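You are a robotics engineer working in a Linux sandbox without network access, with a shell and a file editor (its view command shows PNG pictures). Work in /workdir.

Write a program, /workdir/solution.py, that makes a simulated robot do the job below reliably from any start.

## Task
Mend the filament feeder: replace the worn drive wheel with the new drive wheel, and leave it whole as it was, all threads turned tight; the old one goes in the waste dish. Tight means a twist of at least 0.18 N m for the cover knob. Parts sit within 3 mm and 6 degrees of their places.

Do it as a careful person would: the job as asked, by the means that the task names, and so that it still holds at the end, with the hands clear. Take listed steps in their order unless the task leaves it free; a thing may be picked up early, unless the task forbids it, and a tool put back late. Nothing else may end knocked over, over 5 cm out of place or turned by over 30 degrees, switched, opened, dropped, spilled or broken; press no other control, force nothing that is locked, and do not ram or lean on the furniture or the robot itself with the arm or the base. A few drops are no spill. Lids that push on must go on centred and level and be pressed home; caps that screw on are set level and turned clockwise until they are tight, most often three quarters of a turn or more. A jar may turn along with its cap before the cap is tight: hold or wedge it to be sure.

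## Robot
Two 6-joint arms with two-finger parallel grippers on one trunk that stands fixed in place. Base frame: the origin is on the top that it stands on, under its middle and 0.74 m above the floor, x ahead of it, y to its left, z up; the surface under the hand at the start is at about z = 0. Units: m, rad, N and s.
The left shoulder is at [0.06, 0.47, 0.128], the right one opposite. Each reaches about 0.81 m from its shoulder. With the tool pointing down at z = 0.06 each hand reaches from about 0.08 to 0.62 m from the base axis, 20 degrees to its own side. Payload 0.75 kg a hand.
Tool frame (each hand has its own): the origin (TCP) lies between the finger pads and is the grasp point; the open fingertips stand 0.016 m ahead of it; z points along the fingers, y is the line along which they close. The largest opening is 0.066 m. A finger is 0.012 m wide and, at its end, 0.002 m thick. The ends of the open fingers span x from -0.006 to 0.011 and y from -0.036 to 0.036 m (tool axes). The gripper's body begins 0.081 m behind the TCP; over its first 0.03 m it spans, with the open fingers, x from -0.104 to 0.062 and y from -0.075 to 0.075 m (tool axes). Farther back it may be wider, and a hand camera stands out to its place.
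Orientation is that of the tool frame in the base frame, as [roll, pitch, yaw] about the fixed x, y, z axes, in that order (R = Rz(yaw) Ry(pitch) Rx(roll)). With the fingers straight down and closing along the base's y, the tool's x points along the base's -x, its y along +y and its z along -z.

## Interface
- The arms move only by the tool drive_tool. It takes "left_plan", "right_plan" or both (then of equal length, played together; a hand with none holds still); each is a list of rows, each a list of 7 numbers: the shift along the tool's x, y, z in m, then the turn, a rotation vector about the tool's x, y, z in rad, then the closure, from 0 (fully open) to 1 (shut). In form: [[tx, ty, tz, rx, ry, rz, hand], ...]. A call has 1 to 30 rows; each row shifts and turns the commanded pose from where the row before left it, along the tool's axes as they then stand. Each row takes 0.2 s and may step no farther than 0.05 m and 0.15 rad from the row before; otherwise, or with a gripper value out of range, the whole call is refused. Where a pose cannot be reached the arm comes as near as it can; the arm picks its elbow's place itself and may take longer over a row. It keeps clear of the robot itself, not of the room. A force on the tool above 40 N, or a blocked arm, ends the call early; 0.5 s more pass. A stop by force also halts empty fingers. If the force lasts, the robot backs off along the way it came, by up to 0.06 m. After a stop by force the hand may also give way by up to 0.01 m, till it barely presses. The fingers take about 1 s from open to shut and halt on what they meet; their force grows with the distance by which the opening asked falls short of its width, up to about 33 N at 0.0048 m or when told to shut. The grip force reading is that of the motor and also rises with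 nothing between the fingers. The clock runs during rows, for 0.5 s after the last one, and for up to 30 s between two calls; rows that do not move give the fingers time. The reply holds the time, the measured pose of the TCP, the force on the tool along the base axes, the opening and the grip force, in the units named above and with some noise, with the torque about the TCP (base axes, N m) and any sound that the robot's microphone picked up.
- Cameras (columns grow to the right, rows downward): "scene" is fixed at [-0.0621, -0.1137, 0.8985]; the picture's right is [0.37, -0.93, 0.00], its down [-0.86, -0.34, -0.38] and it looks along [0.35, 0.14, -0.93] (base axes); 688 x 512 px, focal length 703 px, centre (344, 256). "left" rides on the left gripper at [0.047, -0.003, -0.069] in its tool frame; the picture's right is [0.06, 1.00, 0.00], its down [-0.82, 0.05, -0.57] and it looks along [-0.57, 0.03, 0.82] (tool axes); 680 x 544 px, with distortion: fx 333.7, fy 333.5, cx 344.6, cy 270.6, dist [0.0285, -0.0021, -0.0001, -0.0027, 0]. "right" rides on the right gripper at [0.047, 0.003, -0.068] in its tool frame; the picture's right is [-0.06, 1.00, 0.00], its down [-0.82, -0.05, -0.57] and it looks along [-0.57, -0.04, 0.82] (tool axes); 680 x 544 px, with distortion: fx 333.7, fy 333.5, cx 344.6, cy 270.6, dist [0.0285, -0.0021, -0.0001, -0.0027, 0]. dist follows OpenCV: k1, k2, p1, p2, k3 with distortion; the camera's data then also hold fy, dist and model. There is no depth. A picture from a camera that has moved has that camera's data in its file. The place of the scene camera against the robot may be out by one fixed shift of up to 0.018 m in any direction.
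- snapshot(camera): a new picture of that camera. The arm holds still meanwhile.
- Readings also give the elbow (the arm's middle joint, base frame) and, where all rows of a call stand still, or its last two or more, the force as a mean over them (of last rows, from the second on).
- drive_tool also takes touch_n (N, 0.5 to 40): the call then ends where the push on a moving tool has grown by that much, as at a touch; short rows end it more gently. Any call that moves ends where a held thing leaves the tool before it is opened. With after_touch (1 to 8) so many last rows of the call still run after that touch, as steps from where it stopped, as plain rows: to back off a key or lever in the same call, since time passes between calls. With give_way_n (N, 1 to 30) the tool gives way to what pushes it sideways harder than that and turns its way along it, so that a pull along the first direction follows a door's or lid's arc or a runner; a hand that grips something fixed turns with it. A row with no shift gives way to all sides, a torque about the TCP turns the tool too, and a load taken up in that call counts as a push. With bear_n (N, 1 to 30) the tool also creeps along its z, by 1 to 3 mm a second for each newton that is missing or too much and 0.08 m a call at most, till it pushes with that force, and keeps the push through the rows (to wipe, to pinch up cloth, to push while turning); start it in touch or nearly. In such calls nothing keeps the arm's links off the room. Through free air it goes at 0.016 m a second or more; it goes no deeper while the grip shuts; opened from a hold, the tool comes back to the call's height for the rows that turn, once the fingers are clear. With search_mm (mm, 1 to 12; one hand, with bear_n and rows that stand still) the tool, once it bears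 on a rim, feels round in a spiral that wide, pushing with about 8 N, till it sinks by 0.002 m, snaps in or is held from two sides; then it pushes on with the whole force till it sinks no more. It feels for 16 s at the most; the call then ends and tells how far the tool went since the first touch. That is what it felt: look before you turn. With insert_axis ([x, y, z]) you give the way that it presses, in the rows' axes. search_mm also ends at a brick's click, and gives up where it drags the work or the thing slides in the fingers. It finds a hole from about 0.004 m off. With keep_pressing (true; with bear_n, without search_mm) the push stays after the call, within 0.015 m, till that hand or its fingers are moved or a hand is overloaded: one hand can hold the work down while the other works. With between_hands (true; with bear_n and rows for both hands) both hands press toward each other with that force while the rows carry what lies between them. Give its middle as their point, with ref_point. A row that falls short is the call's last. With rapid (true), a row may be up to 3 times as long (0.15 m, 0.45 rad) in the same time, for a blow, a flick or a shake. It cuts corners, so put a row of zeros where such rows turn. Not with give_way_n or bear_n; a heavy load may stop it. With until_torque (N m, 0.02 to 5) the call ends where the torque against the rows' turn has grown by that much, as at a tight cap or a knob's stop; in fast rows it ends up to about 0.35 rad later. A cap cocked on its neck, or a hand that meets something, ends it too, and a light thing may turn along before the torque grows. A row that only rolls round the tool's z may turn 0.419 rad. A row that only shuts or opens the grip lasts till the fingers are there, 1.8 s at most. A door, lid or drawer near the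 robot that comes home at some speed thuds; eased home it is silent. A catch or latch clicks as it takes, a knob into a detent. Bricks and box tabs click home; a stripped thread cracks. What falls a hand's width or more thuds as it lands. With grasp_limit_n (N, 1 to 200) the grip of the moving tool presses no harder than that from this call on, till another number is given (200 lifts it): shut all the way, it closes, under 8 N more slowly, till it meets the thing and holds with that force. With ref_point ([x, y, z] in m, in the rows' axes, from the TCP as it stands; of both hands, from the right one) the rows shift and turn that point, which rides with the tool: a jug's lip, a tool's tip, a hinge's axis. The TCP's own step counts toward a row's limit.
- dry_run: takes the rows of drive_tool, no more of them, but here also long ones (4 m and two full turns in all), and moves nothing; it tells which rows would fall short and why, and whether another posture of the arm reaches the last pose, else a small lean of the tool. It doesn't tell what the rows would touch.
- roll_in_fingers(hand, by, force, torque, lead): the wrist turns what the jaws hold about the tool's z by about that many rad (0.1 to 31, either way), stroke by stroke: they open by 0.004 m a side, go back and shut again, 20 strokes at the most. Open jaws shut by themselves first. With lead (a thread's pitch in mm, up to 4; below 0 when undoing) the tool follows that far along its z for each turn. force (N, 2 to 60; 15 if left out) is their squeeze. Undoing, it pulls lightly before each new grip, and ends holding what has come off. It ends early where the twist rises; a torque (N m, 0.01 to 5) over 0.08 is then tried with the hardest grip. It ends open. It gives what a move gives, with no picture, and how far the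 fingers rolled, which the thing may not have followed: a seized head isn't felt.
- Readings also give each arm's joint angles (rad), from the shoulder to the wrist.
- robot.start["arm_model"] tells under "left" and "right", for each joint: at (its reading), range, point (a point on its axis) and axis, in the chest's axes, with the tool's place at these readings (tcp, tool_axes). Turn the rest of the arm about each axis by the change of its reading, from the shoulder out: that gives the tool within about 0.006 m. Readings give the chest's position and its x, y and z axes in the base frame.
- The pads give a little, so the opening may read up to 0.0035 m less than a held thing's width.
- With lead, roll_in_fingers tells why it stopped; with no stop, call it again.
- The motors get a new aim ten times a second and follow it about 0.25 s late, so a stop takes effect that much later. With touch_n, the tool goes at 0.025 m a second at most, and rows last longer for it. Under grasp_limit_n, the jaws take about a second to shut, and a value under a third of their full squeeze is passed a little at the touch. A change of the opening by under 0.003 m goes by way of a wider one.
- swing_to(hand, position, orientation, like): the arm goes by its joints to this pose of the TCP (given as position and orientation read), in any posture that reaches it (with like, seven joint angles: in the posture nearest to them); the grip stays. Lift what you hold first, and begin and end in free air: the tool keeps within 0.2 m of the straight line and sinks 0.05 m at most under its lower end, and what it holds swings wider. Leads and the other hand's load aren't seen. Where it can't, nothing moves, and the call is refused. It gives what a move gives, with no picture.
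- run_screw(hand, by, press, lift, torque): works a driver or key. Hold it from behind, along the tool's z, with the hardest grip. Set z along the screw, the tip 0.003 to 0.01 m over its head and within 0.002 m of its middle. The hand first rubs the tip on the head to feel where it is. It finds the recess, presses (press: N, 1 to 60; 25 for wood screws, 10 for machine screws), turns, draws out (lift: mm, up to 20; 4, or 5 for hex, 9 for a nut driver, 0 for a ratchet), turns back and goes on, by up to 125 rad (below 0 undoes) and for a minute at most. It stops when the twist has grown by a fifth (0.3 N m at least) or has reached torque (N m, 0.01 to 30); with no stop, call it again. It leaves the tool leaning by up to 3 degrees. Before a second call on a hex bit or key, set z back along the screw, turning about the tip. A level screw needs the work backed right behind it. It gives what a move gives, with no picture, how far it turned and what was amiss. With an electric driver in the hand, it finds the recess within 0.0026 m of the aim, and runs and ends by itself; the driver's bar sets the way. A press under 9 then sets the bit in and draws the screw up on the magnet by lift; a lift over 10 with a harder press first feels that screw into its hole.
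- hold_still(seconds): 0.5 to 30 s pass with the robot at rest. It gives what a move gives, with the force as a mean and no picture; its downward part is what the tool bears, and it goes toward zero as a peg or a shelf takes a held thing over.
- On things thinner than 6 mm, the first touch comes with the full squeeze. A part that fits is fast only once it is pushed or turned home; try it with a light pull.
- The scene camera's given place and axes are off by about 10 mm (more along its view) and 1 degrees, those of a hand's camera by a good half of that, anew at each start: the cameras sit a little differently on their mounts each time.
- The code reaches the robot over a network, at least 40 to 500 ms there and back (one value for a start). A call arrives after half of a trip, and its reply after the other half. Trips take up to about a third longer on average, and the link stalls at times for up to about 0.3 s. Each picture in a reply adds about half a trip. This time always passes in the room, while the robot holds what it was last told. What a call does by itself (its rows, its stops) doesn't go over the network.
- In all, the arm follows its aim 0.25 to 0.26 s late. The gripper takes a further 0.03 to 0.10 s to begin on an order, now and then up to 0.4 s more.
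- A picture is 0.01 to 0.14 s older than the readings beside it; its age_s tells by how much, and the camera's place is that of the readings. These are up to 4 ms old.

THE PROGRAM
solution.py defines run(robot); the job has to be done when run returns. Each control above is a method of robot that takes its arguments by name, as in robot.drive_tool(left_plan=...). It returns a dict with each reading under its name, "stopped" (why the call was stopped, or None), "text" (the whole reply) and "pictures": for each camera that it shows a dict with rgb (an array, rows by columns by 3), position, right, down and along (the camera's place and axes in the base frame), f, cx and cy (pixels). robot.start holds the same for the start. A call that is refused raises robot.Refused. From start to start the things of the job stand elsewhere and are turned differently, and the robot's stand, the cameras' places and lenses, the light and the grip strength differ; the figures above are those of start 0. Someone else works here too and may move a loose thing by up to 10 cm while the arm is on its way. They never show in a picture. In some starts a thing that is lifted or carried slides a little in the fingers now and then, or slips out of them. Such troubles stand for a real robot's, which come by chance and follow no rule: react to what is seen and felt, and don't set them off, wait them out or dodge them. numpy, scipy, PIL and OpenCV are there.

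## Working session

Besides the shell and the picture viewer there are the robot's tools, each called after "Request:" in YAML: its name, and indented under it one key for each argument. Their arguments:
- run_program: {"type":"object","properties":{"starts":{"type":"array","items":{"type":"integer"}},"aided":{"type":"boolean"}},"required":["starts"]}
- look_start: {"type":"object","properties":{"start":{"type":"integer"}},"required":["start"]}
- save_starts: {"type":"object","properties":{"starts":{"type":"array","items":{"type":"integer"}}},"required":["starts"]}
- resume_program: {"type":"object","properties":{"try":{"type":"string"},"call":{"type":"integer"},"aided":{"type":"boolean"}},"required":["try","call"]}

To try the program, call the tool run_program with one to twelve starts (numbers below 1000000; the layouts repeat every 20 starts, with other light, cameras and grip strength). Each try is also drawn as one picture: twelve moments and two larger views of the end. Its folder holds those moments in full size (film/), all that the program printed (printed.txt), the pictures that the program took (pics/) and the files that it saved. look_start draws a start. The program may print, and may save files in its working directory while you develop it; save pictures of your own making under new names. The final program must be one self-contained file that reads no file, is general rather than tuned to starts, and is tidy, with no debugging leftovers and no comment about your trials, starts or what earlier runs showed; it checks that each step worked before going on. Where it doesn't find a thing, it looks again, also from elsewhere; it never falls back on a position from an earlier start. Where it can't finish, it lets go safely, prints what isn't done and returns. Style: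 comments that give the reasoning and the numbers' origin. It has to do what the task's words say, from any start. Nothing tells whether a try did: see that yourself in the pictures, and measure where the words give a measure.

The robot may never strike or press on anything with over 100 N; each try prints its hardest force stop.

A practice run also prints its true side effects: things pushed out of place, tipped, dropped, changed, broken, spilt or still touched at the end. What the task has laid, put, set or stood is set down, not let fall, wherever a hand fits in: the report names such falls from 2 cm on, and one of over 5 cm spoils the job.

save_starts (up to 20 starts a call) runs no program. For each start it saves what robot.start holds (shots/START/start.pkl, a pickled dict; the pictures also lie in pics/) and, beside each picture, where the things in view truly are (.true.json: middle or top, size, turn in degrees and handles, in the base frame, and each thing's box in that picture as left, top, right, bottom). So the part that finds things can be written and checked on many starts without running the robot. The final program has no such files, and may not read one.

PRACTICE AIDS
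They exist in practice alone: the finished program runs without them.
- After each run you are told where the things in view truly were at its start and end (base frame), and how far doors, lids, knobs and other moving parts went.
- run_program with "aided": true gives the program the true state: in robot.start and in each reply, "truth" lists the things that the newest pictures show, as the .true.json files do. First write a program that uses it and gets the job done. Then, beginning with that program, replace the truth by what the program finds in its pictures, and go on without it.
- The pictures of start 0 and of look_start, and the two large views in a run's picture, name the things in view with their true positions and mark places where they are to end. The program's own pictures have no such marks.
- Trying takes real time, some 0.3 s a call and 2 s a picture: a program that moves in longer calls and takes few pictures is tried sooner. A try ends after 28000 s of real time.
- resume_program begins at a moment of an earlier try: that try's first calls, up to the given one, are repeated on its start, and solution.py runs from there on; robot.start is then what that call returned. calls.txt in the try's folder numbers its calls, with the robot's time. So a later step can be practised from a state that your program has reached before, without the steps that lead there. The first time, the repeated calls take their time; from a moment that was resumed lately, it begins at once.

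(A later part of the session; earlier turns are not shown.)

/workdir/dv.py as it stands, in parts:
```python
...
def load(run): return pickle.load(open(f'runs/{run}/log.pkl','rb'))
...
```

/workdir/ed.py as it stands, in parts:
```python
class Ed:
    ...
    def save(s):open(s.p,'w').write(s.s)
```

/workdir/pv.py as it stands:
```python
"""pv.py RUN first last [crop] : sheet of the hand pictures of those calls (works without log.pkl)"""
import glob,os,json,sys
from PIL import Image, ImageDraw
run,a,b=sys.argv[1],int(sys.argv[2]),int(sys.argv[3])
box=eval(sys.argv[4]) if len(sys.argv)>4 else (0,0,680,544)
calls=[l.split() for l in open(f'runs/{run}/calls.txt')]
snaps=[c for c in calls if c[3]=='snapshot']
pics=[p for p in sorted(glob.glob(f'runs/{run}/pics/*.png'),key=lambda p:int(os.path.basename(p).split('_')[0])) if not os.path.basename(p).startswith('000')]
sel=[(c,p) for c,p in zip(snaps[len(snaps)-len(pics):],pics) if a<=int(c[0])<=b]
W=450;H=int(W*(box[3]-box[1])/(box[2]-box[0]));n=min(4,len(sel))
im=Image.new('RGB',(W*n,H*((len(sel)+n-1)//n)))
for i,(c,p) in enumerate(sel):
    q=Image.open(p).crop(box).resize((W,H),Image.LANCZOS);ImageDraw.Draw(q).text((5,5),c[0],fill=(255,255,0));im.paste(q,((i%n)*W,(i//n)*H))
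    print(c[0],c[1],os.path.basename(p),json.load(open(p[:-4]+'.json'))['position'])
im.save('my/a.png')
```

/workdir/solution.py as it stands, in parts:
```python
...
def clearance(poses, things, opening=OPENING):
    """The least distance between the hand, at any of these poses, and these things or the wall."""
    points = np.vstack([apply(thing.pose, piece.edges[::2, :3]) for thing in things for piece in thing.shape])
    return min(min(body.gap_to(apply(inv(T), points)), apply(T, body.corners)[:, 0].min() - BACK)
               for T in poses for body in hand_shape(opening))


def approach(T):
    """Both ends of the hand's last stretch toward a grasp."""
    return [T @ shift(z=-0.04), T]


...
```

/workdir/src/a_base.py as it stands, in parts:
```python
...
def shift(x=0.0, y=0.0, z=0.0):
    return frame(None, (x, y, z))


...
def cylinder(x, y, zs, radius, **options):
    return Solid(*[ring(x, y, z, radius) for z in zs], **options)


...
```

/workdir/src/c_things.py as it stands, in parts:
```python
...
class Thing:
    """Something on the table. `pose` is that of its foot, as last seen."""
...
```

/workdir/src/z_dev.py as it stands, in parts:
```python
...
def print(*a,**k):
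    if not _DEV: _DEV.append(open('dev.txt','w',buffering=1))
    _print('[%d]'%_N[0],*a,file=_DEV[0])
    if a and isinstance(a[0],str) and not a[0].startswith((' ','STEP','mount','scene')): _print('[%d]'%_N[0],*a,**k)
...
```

View /workdir/my/a.png

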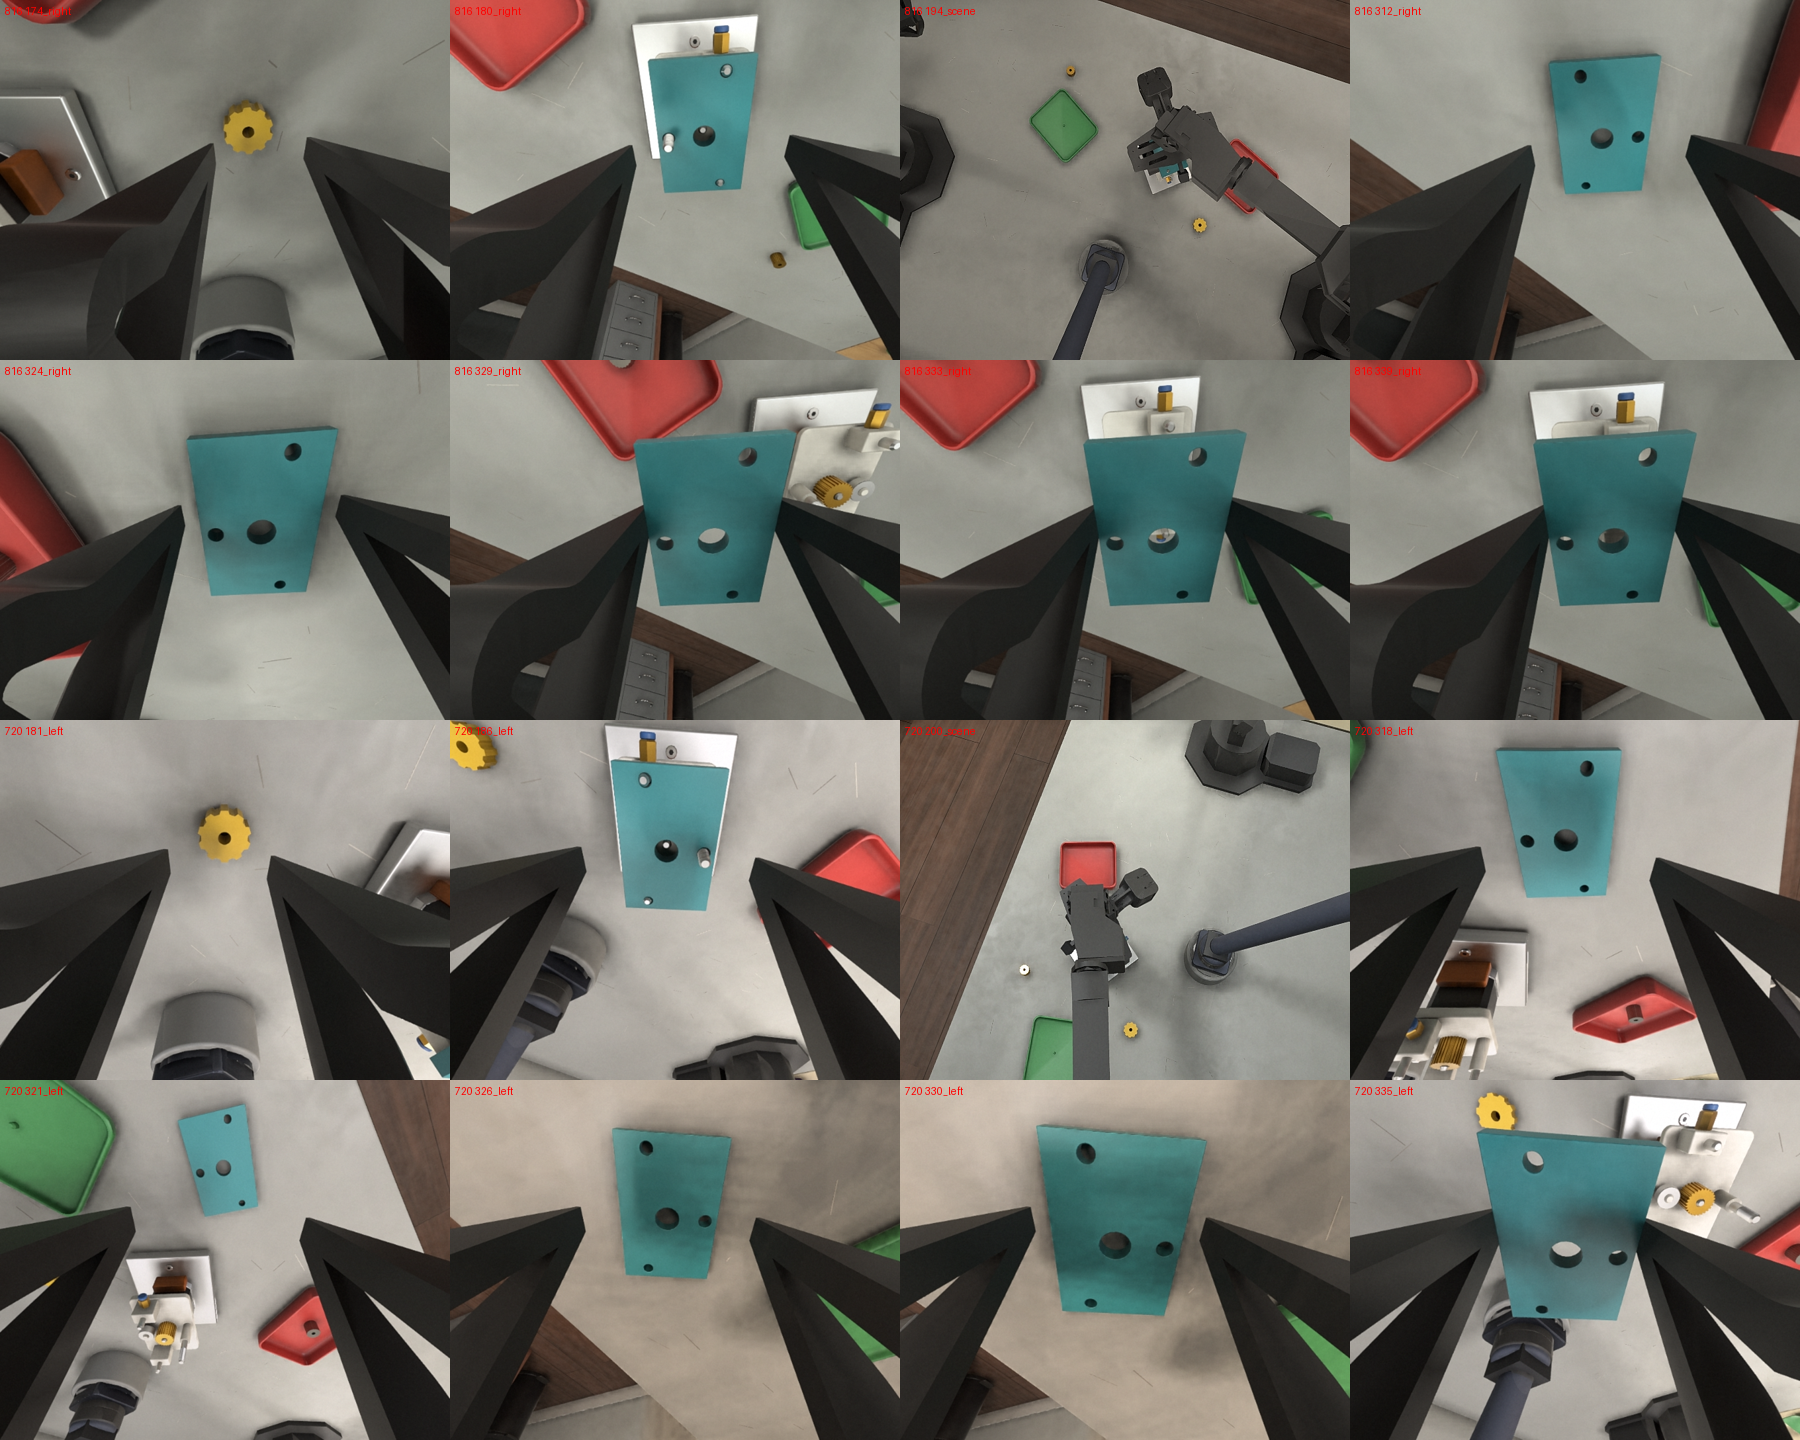

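```bash
cd /workdir && python3 - <<'E'
from PIL import Image, ImageDraw
import json,numpy as np
S=[('056_start816',['192_right','199_right','202_right','204_right','208_right','210_right','212_right','222_scene']),('050_start720',['199_left','206_left','225_scene','301_left','304_scene','308_left','318_left','321_left'])]
im=Image.new('RGB',(450*4,360*4))
k=0
for r,ps in S:
    for p in ps:
        j=json.load(open(f'runs/{r}/pics/{p}.json'))
        t=f"{r[-3:]} {p} {np.round(j['position'],3)} right {np.degrees(np.arctan2(j['right'][1],j['right'][0])):.0f}"
        q=Image.open(f'runs/{r}/pics/{p}.png').convert('RGB').resize((450,360));ImageDraw.Draw(q).text((5,5),t,fill=(255,0,0));im.paste(q,((k%4)*450,(k//4)*360));k+=1
im.save('my/a.png')
E
```

```text
(no output)
```

View /workdir/my/a.png

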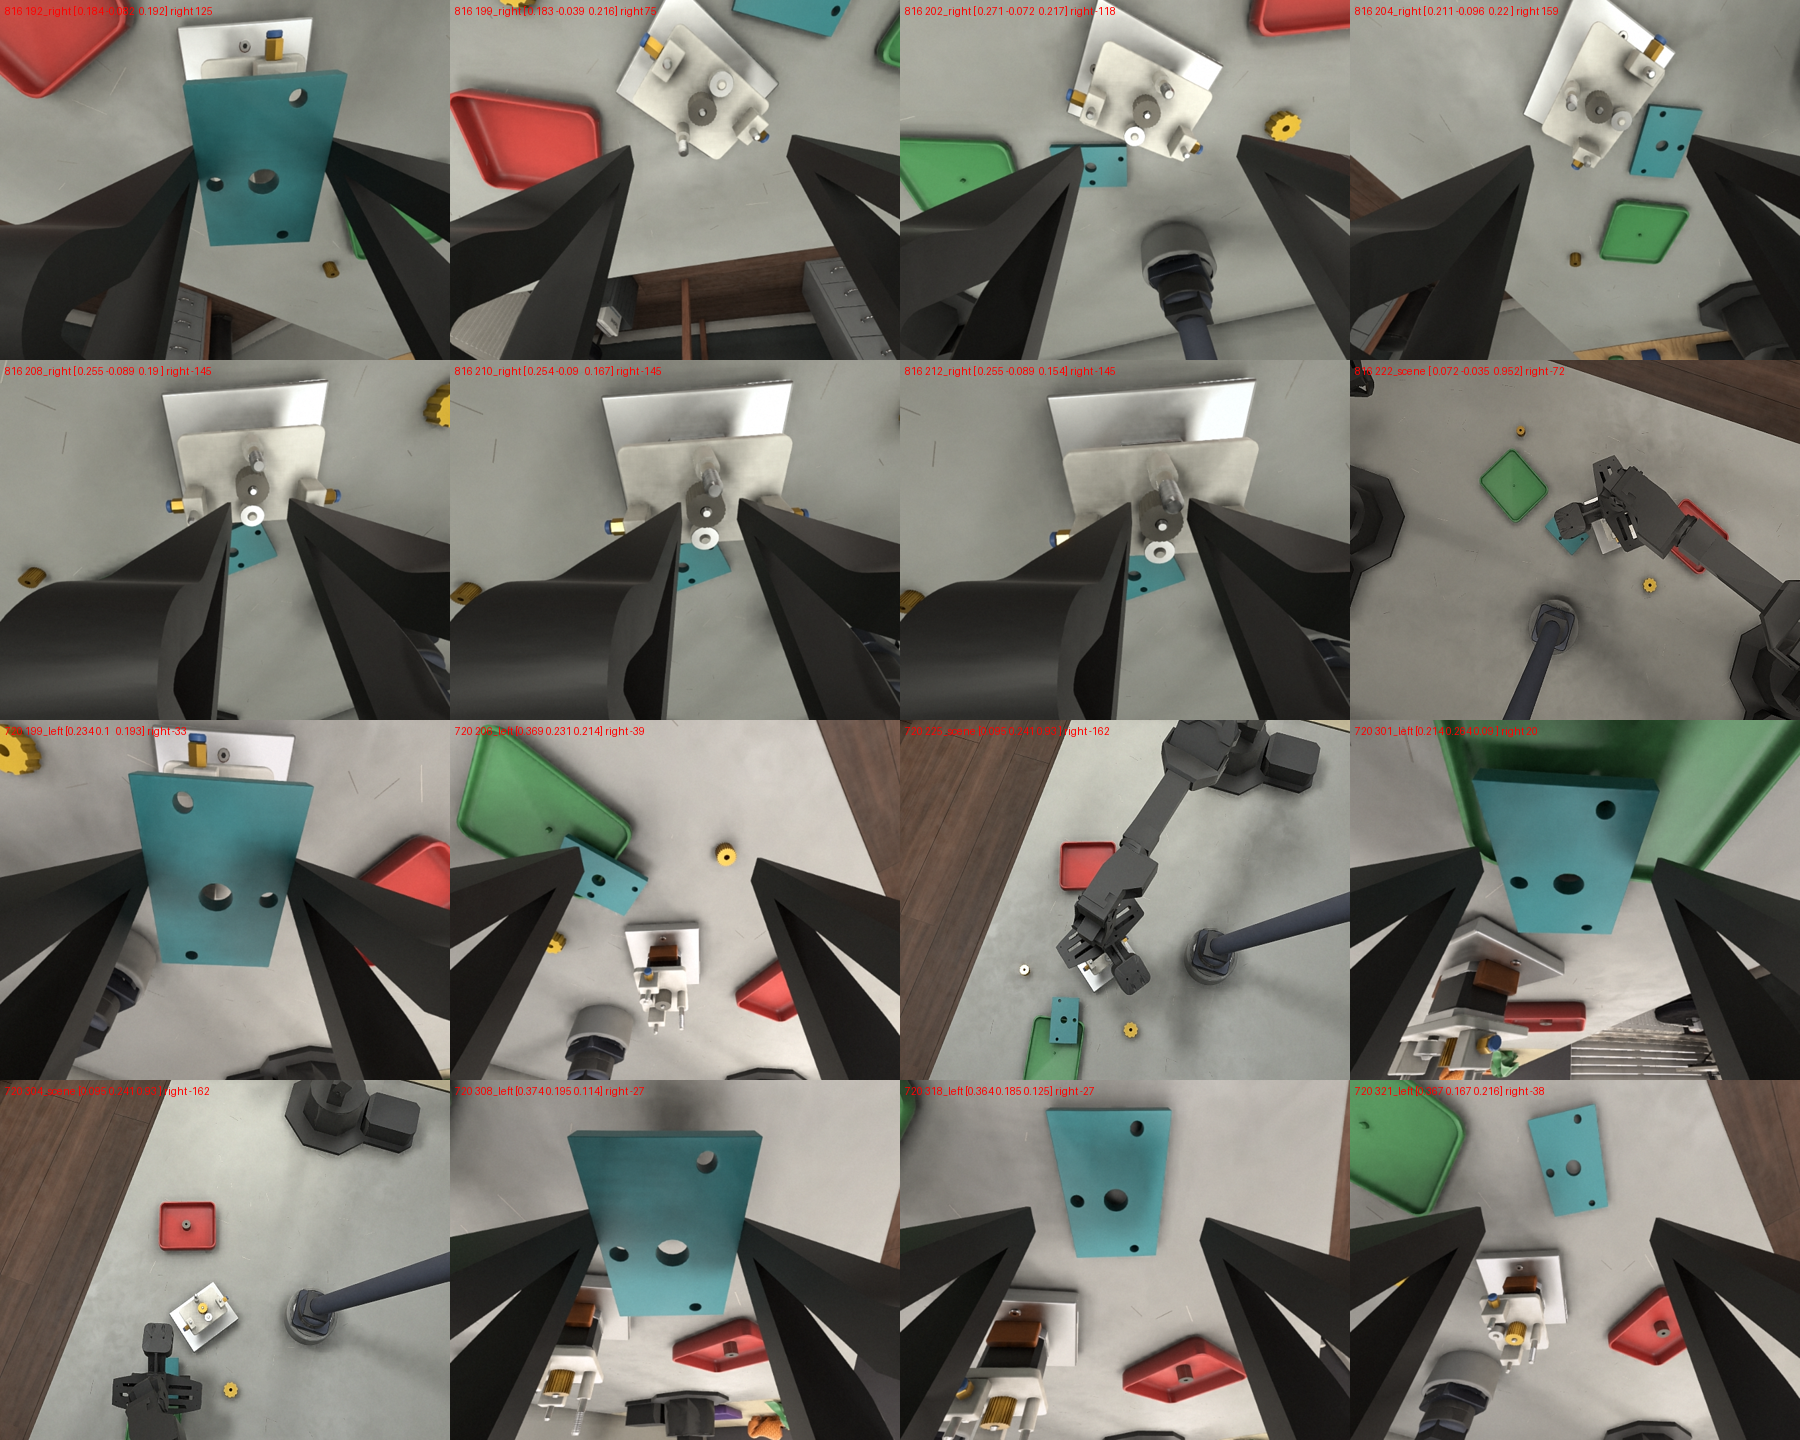

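```bash
cd /workdir && python3 pv.py 056_start817 335 433 | head -60; sed -n 1,110p src/a_base.py
```

```text
335 465.2 374_right.png [0.1015, -0.2828, 0.1174]
337 466.3 376_right.png [0.1024, -0.2816, 0.1112]
339 467.3 378_right.png [0.1024, -0.2817, 0.1109]
346 476.6 385_right.png [0.106, -0.3157, 0.2158]
350 484.6 390_right.png [0.0121, -0.3396, 0.1443]
352 485.7 392_right.png [0.0121, -0.3398, 0.144]
354 486.9 394_right.png [0.0121, -0.3399, 0.1438]
361 496.5 401_right.png [0.0615, -0.3579, 0.2157]
365 504.2 405_right.png [0.1034, -0.2845, 0.1253]
367 505.3 407_right.png [0.1036, -0.2835, 0.1158]
369 506.4 409_right.png [0.1036, -0.2837, 0.1155]
377 521.1 418_right.png [0.0132, -0.3202, 0.221]
384 536.4 426_right.png [0.0471, -0.3228, 0.1772]
386 537.5 428_right.png [0.0474, -0.3227, 0.1768]
388 538.5 430_right.png [0.0476, -0.323, 0.1767]
397 552.6 439_right.png [0.118, -0.3401, 0.2147]
403 562.6 445_right.png [0.0471, -0.3209, 0.1763]
405 563.7 447_right.png [0.0472, -0.321, 0.176]
407 564.8 450_right.png [0.0472, -0.3211, 0.1758]
416 581.5 459_right.png [0.0632, -0.3728, 0.2205]
422 593.9 465_right.png [0.048, -0.3226, 0.1767]
424 595.0 468_right.png [0.0482, -0.3227, 0.1765]
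426 596.1 470_right.png [0.0483, -0.3228, 0.1763]
from contextlib import suppress
from copy import copy
from functools import cache, cached_property
from itertools import product

import cv2
import numpy as np
from scipy.spatial import ConvexHull
from scipy.spatial.transform import Rotation

inv, norm = np.linalg.inv, np.linalg.norm


class Trouble(Exception):
    """A step could not be done."""


# ------------------------------------------------------------------ frames

def frame(rotation=None, position=(0, 0, 0)):
    T = np.eye(4)
    T[:3, 3] = position
    if rotation is not None:
        T[:3, :3] = rotation
    return T


def shift(x=0.0, y=0.0, z=0.0):
    return frame(None, (x, y, z))


def turn(rotvec):
    return Rotation.from_rotvec(rotvec).as_matrix()


def rotvec(R):
    return Rotation.from_matrix(R).as_rotvec()


def yaw_turn(angle):
    return turn([0, 0, angle])


def twist(x):
    return frame(turn(x[3:]), x[:3])


def apply(T, points):
    return np.asarray(points, float) @ T[:3, :3].T + T[:3, 3]


def wrap(angle):
    return (angle + np.pi) % (2 * np.pi) - np.pi


def standing(position, yaw=0.0):
    return frame(yaw_turn(yaw), position)


def yaw_of(T):
    return np.arctan2(T[1, 0], T[0, 0])


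def upright(T, height):
    """The standing pose that agrees with T at this height over its foot."""
    return standing(apply(T, (0, 0, height)) - (0, 0, height), yaw_of(T))


def hanging(position, heading):
    """Tool pose with the fingers straight down and the camera looking toward `heading`."""
    return frame(yaw_turn(heading) @ np.diag([-1.0, 1.0, -1.0]), position)


def heading_of(T):
    return np.arctan2(-T[0, 1], T[1, 1])


def tilt_of(T):
    """The angle between a frame's z axis and the plumb line."""
    return np.arccos(min(1.0, abs(T[2, 2])))


def dip_of(T):
    """The angle between a frame's z axis and straight down."""
    return np.arccos(np.clip(-T[2, 2], -1, 1))


def tipped(T, R, pivot):
    """A pose, turned by R about a point."""
    return frame(R, pivot - R @ pivot) @ T


def turned(T, angles):
    return [T @ standing((0, 0, 0), angle) for angle in angles]


# ------------------------------------------------------------------ shapes

def line(a, b, step=0.0012, vague=0.0):
    """Rows of points along a straight edge: place, tangent, and by how much light may shift the edge."""
    a, b = np.array(a, float), np.array(b, float)
    n = max(1, round(norm(b - a) / step))
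    points = a + ((np.arange(n) + 0.5) / n)[:, None] * (b - a)
    return np.c_[points, np.tile([*(b - a) / norm(b - a), vague], (n, 1))]


class Mark:
    """A closed line on a surface, given by its corners in millimetres."""

    def __init__(self, corners, vague=0.0):
```

View /workdir/my/a.png

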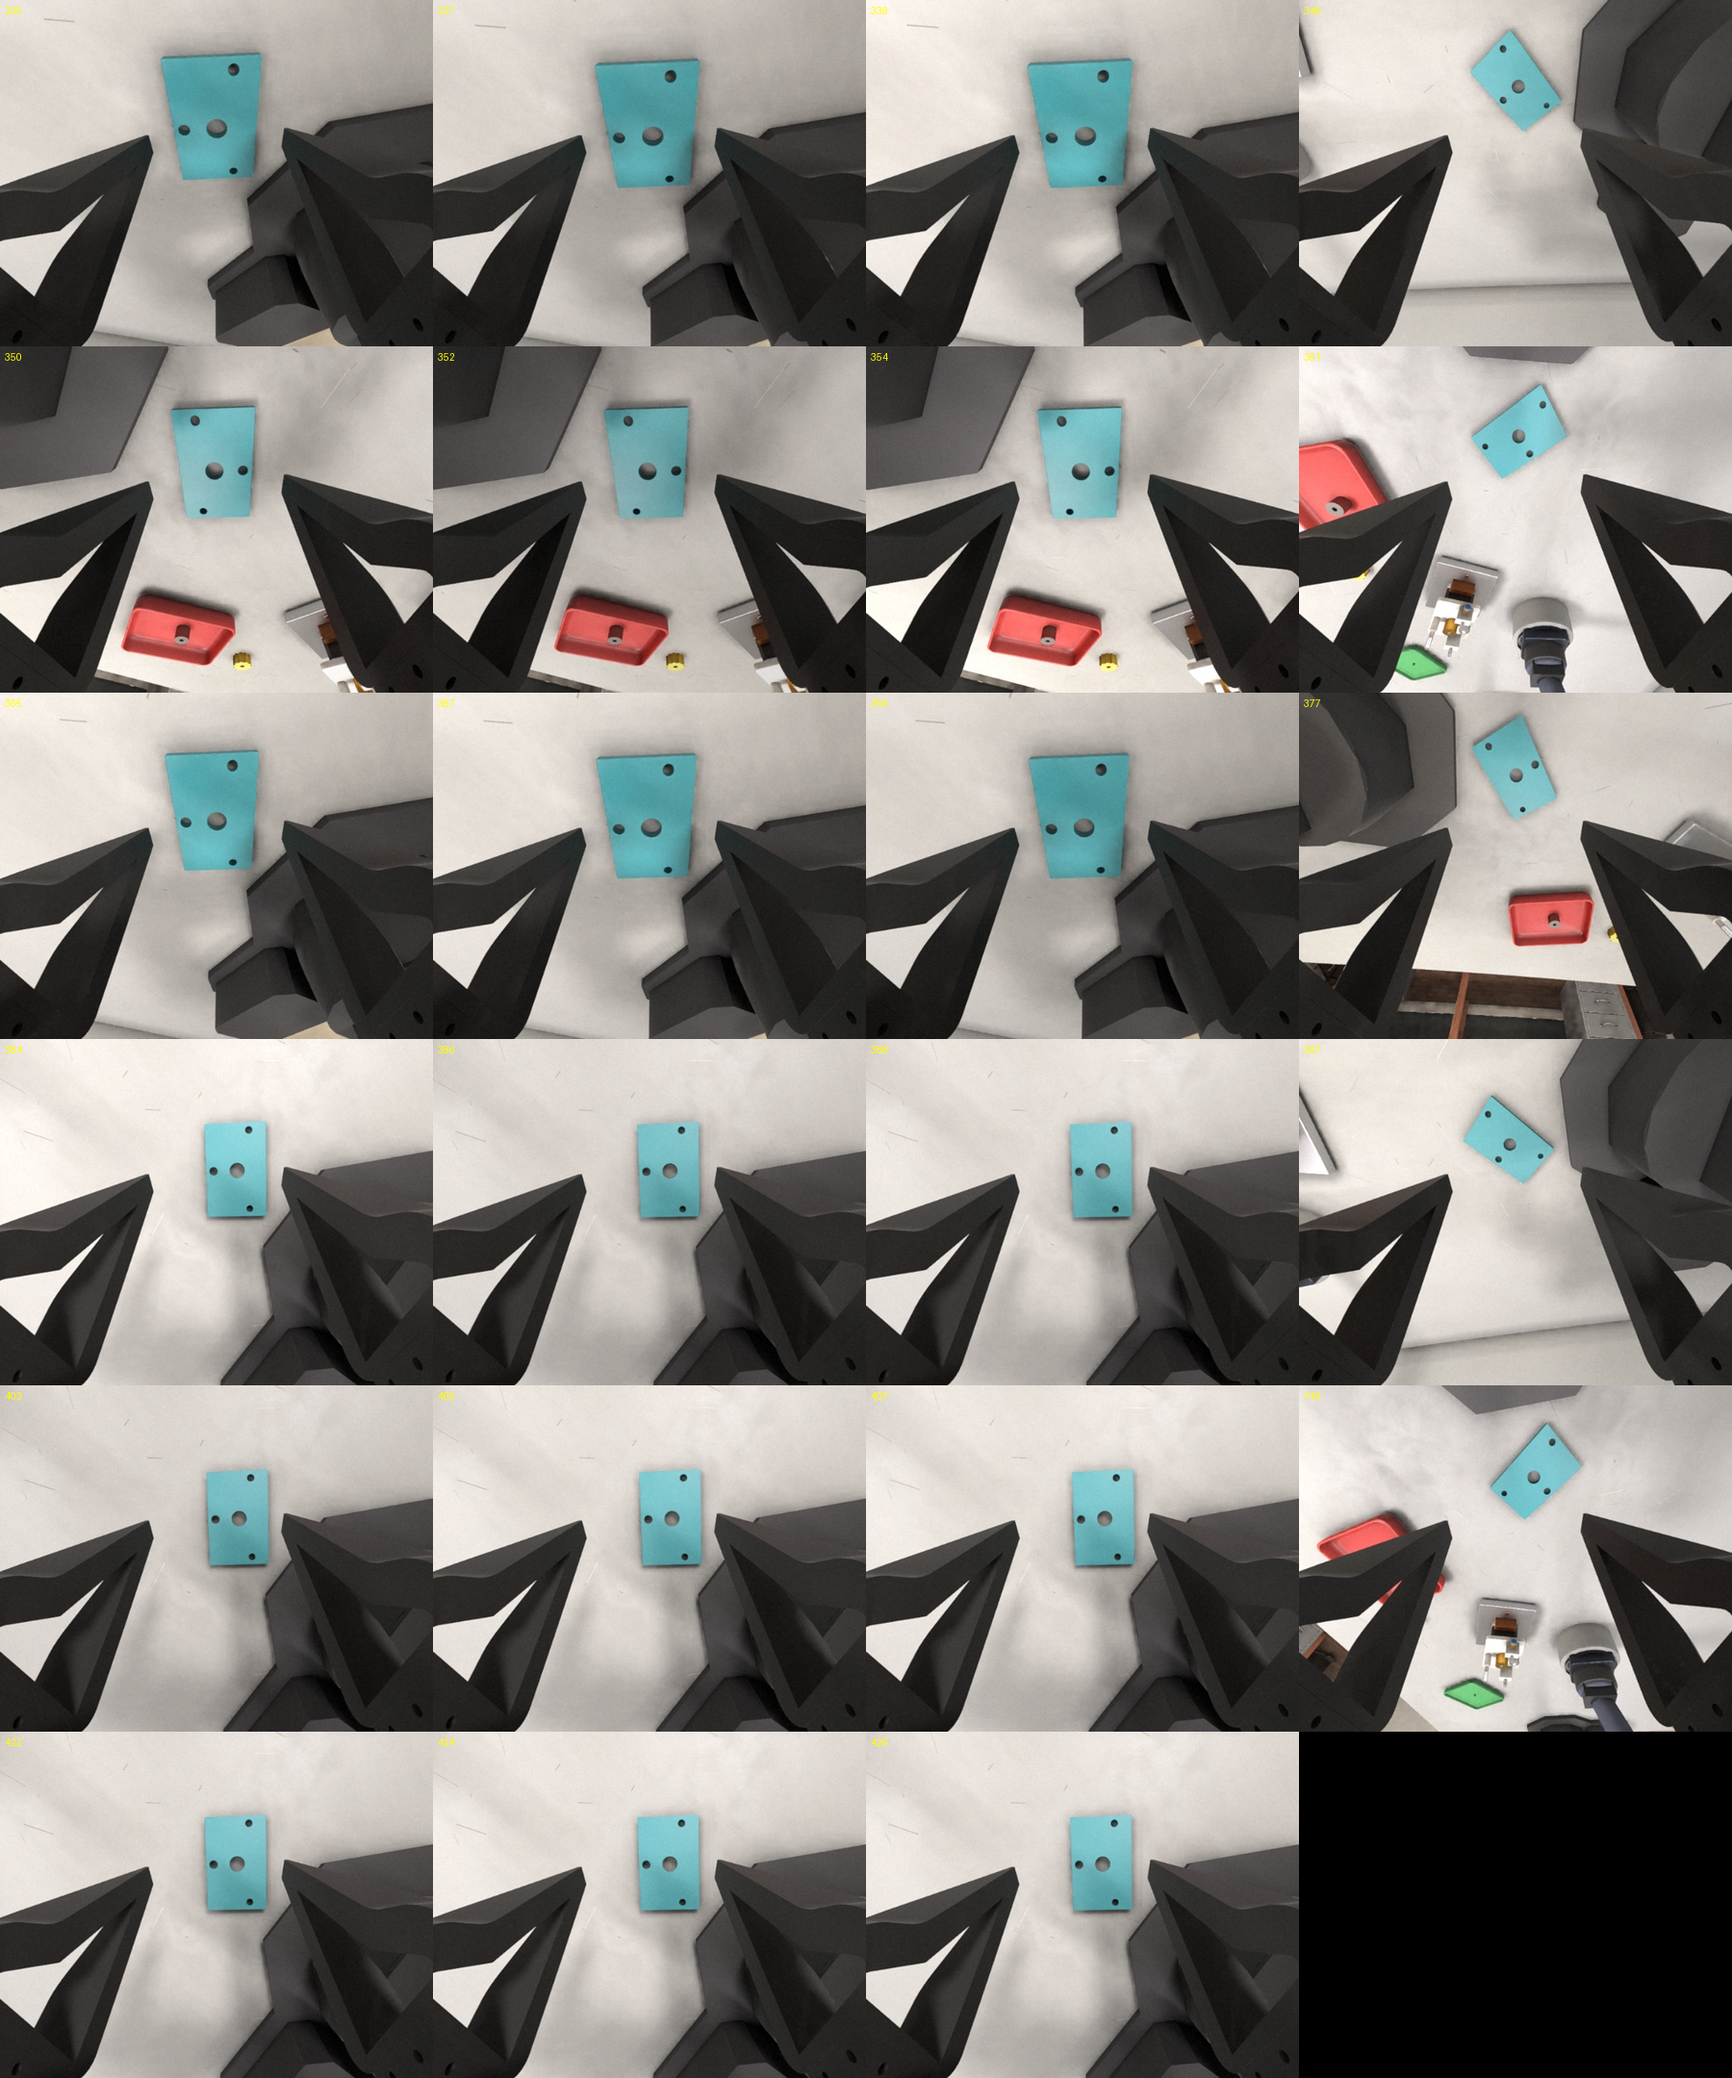

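```bash
cd /workdir && sed -n 110,200p src/a_base.py; grep -n "def pole_shape" -A8 src/c_things.py; grep -n "^class Thing" -A40 src/c_things.py; cat > fitbase.py <<'E'
import json,numpy as np,pickle
ns={};exec(open('solution.py').read(),ns);globals().update(ns)
d=json.load(open('runs/057_start0/dry.json'))
ok=np.array(['every' in r[5] for r in d]);body=np.array(['body' in r[5] or 'every' in r[5] for r in d])
for R,H in [(70,60),(70,110),(70,160),(70,200),(80,110),(80,160),(60,160),(60,200),(90,110),(90,160)]:
    th=Thing('b',[cylinder(0,0,(0,H),R)],(1,1,1));th.pose=shift(.06,-.47,0)
    c=np.array([clearance(approach(np.array(r[7])),[th],.0646) for r in d])
    print(R,H,'ok:',np.sort(c[ok]*1000)[:8].round(0),'bad:',np.sort(c[~ok&body]*1000)[::-1][:8].round(0))
E
python3 fitbase.py
```

```text
    def __init__(self, corners, vague=0.0):
        self.corners = np.asarray(corners) / 1000
        self.edges = np.vstack([line(a, b, vague=vague / 1000)
                                for a, b in zip(self.corners, np.roll(self.corners, 1, 0))])

    def shows(self, eye):
        return self.edges

    def hides(self, points, eye):
        return np.zeros(len(points), bool)

    def gap_to(self, points):
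        return np.inf


class Solid:
    """A convex body, given by its corners in millimetres.

    One that isn't `drawn` only hides things; one without `rims` shows only its rounded sides.
    """

    def __init__(self, *corners, vague=0.0, drawn=True, rims=True):
        self.corners = np.vstack(corners) / 1000
        hull = ConvexHull(self.corners)
        self.planes = np.unique(hull.equations.round(7), axis=0)
        edges, faces = [], []
        for i, (triangle, neighbours) in enumerate(zip(hull.simplices, hull.neighbors)):
            for k, j in enumerate(neighbours):
                if i < j and hull.equations[i, :3] @ hull.equations[j, :3] < 0.9999:
                    edges.append(line(*self.corners[np.delete(triangle, k)], vague=vague / 1000))
                    faces += [hull.equations[[i, j], :3]] * len(edges[-1])
        self.edges, self.faces = np.vstack(edges), np.array(faces)
        self.sharp = (self.faces[:, 0] * self.faces[:, 1]).sum(1) < 0.6
        self.drawn = drawn & (rims | ~self.sharp)

    def shows(self, eye):
        """Its outline, and the sharp edges that face the eye."""
        facing = np.einsum("nkj,nj->nk", self.faces, eye - self.edges[:, :3]) > 0
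        return self.edges[self.drawn & ((facing[:, 0] != facing[:, 1]) | (facing[:, 0] & self.sharp))]

    def hides(self, points, eye):
        """Which points have this body, less a skin of 0.1 mm, between them and the eye."""
        out = points @ self.planes[:, :3].T + self.planes[:, 3] + 0.0001
        gain = self.planes[:, :3] @ eye + self.planes[:, 3] + 0.0001 - out
        cross = -out / np.where(gain == 0, 1e-12, gain)
        return np.where(gain < 0, cross, 0).max(1).clip(0) < np.where(gain >= 0, cross, 1).min(1)

    def gap_to(self, points):
        """How far the nearest of these points lies outside, at the least."""
        return (points @ self.planes[:, :3].T + self.planes[:, 3]).max(-1).min()


def seen_edges(shape, T):
    """The edges of a shape (a list of solids and marks) that a camera sees, T being its pose there."""
    eye = inv(T)[:3, 3]
    edges = np.vstack([piece.shows(eye) for piece in shape])
    return edges[~np.any([piece.hides(edges[:, :3], eye) for piece in shape], axis=0)]


def corners_of(shape):
    return np.vstack([piece.corners for piece in shape])


def ring(x, y, z, radius, n=None):
    """The corners of a level polygon; with n left out, enough of them to pass for a circle."""
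    n = n or int(10 + 2.5 * radius)
    a = np.arange(n) / n * 2 * np.pi
    return np.c_[x + radius * np.cos(a), y + radius * np.sin(a), np.full(n, z)]


def block(xs, ys, zs, **options):
    return Solid([(x, y, z) for x in xs for y in ys for z in zs], **options)


def cylinder(x, y, zs, radius, **options):
    return Solid(*[ring(x, y, z, radius) for z in zs], **options)


# ------------------------------------------------------------------ pictures

SEARCH_BLUR = 2.0   # pixels
# Hues in degrees, once the table is taken for grey; they keep within 15 degrees in any light.
RED, YELLOW, GREEN, TEAL, ANY = 0, 42, 125, 182, None


class View:
    """One picture with its lens model; `pose` is the camera's pose in the base frame."""

    def __init__(self, picture):
        self.img = cv2.GaussianBlur(picture["rgb"].astype(np.float32), (0, 0), 0.8)
        self.focal = np.array([picture["f"], picture.get("fy", picture["f"])], float)
53:def pole_shape():
54-    return [Mark(ring(0, 0, z, 60 if z < 50 else 24, 12)) for z in range(0, 500, 25)]
55-
56-
57-class Thing:
58-    """Something on the table. `pose` is that of its foot, as last seen."""
59-
60-    def __init__(self, name, shape, size, hues=()):
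61-        self.name, self.shape, self.size, self.hues = name, shape, np.array(size) / 1000, hues
57:class Thing:
58-    """Something on the table. `pose` is that of its foot, as last seen."""
59-
60-    def __init__(self, name, shape, size, hues=()):
61-        self.name, self.shape, self.size, self.hues = name, shape, np.array(size) / 1000, hues
62-        self.outlines = self.size[None, :2]     # length and width from above, for each way it may lie
63-        self.pose = None
64-
65-    def candidates(self, view, z=0.0, tolerance=1.0, hidden=False):
66-        """Poses of the patches that have its colour and size, for a foot at the height z.
67-
68-        Those of just the right size come first, and among them the nearest to its last place.
69-        """
70-        last, found = np.zeros(2) if self.pose is None else self.pose[:2, 3], []
71-        for rank, hue in enumerate(self.hues):
72-            for pose, *sides in patches(view, hue, z + 0.6 * self.size[2], hidden):
73-                excess = sides - self.outlines
74-                excess[:, 0] -= excess[:, 0].clip(0, self.size[2])      # seen aslant, its height adds to its length
75-                misfit = np.abs(excess).max(1).min() / (0.0035 + 0.06 * self.size[1])
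76-                if misfit < tolerance:
77-                    found.append(((rank, misfit > 1, norm(pose[:2, 3] - last)), shift(z=z) @ pose))
78-        return [pose for _, pose in sorted(found, key=lambda pair: pair[0])]
79-
80-    def gap_to(self, points):
81-        """How far these points lie outside its outline, seen from above."""
82-        return norm(np.maximum(np.abs(apply(inv(self.pose), points)[..., :2]) - self.size[:2] / 2, 0), axis=-1)
83-
84-
85-class Part(Thing):
86-    """A part of the feeder.
87-
88-    seat: its foot in the feeder's frame; free: the height from which it is clear of its pegs;
89-    holes: where those go through it; pinch: where the fingertips take it; lead: how far the hand
90-    stands off that place toward its camera; width: the opening read when it is held; opening:
91-    the one to come down round it with; turns: those at which it looks different; grips: the
92-    hand's headings, against the part, at which the pads lie well on it; headings: those, against
93-    the feeder, at which the fingers have room on its seat.
94-    """
95-
96-    def __init__(self, name, shape, size, hues, place, *,
97-                 seat, free, holes, pinch, lead=0, width, opening, turns, grips, headings):
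70 60 ok: [-44. -26.   9.  11.  23.  29.  31.  31.] bad: [38. 38. 38. 36. 36. 36. 36. 36.]
70 110 ok: [-44. -26. -12.  -2.   0.   4.   7.   9.] bad: [24. 24. 24. 24. 24. 24. 24. 18.]
70 160 ok: [-44. -26. -16. -12. -10. -10.  -2.   0.] bad: [24. 24. 24. 24. 24. 24. 24. 16.]
70 200 ok: [-44. -26. -16. -12. -10.  -9.  -1.   0.] bad: [24. 24. 24. 24. 24. 24. 24. 16.]
80 110 ok: [-44. -26. -12. -10. -10.   1.   5.   6.] bad: [14. 14. 14. 14. 14. 14. 14. 14.]
80 160 ok: [-44. -26. -25. -19. -16. -16. -10. -10.] bad: [14. 14. 14. 14. 14. 14. 14. 14.]
60 160 ok: [-44. -26.  -6.  -6.  -4.  -2.   7.   8.] bad: [34. 34. 33. 33. 32. 32. 32. 26.]
60 200 ok: [-44. -26.  -6.  -5.  -4.  -2.   7.   8.] bad: [34. 34. 33. 32. 32. 32. 32. 26.]
90 110 ok: [-44. -26. -20. -18. -12.  -1.   0.   2.] bad: [6. 5. 4. 4. 4. 4. 4. 4.]
90 160 ok: [-44. -33. -26. -25. -23. -21. -20. -18.] bad: [4. 4. 4. 4. 4. 4. 4. 4.]
```

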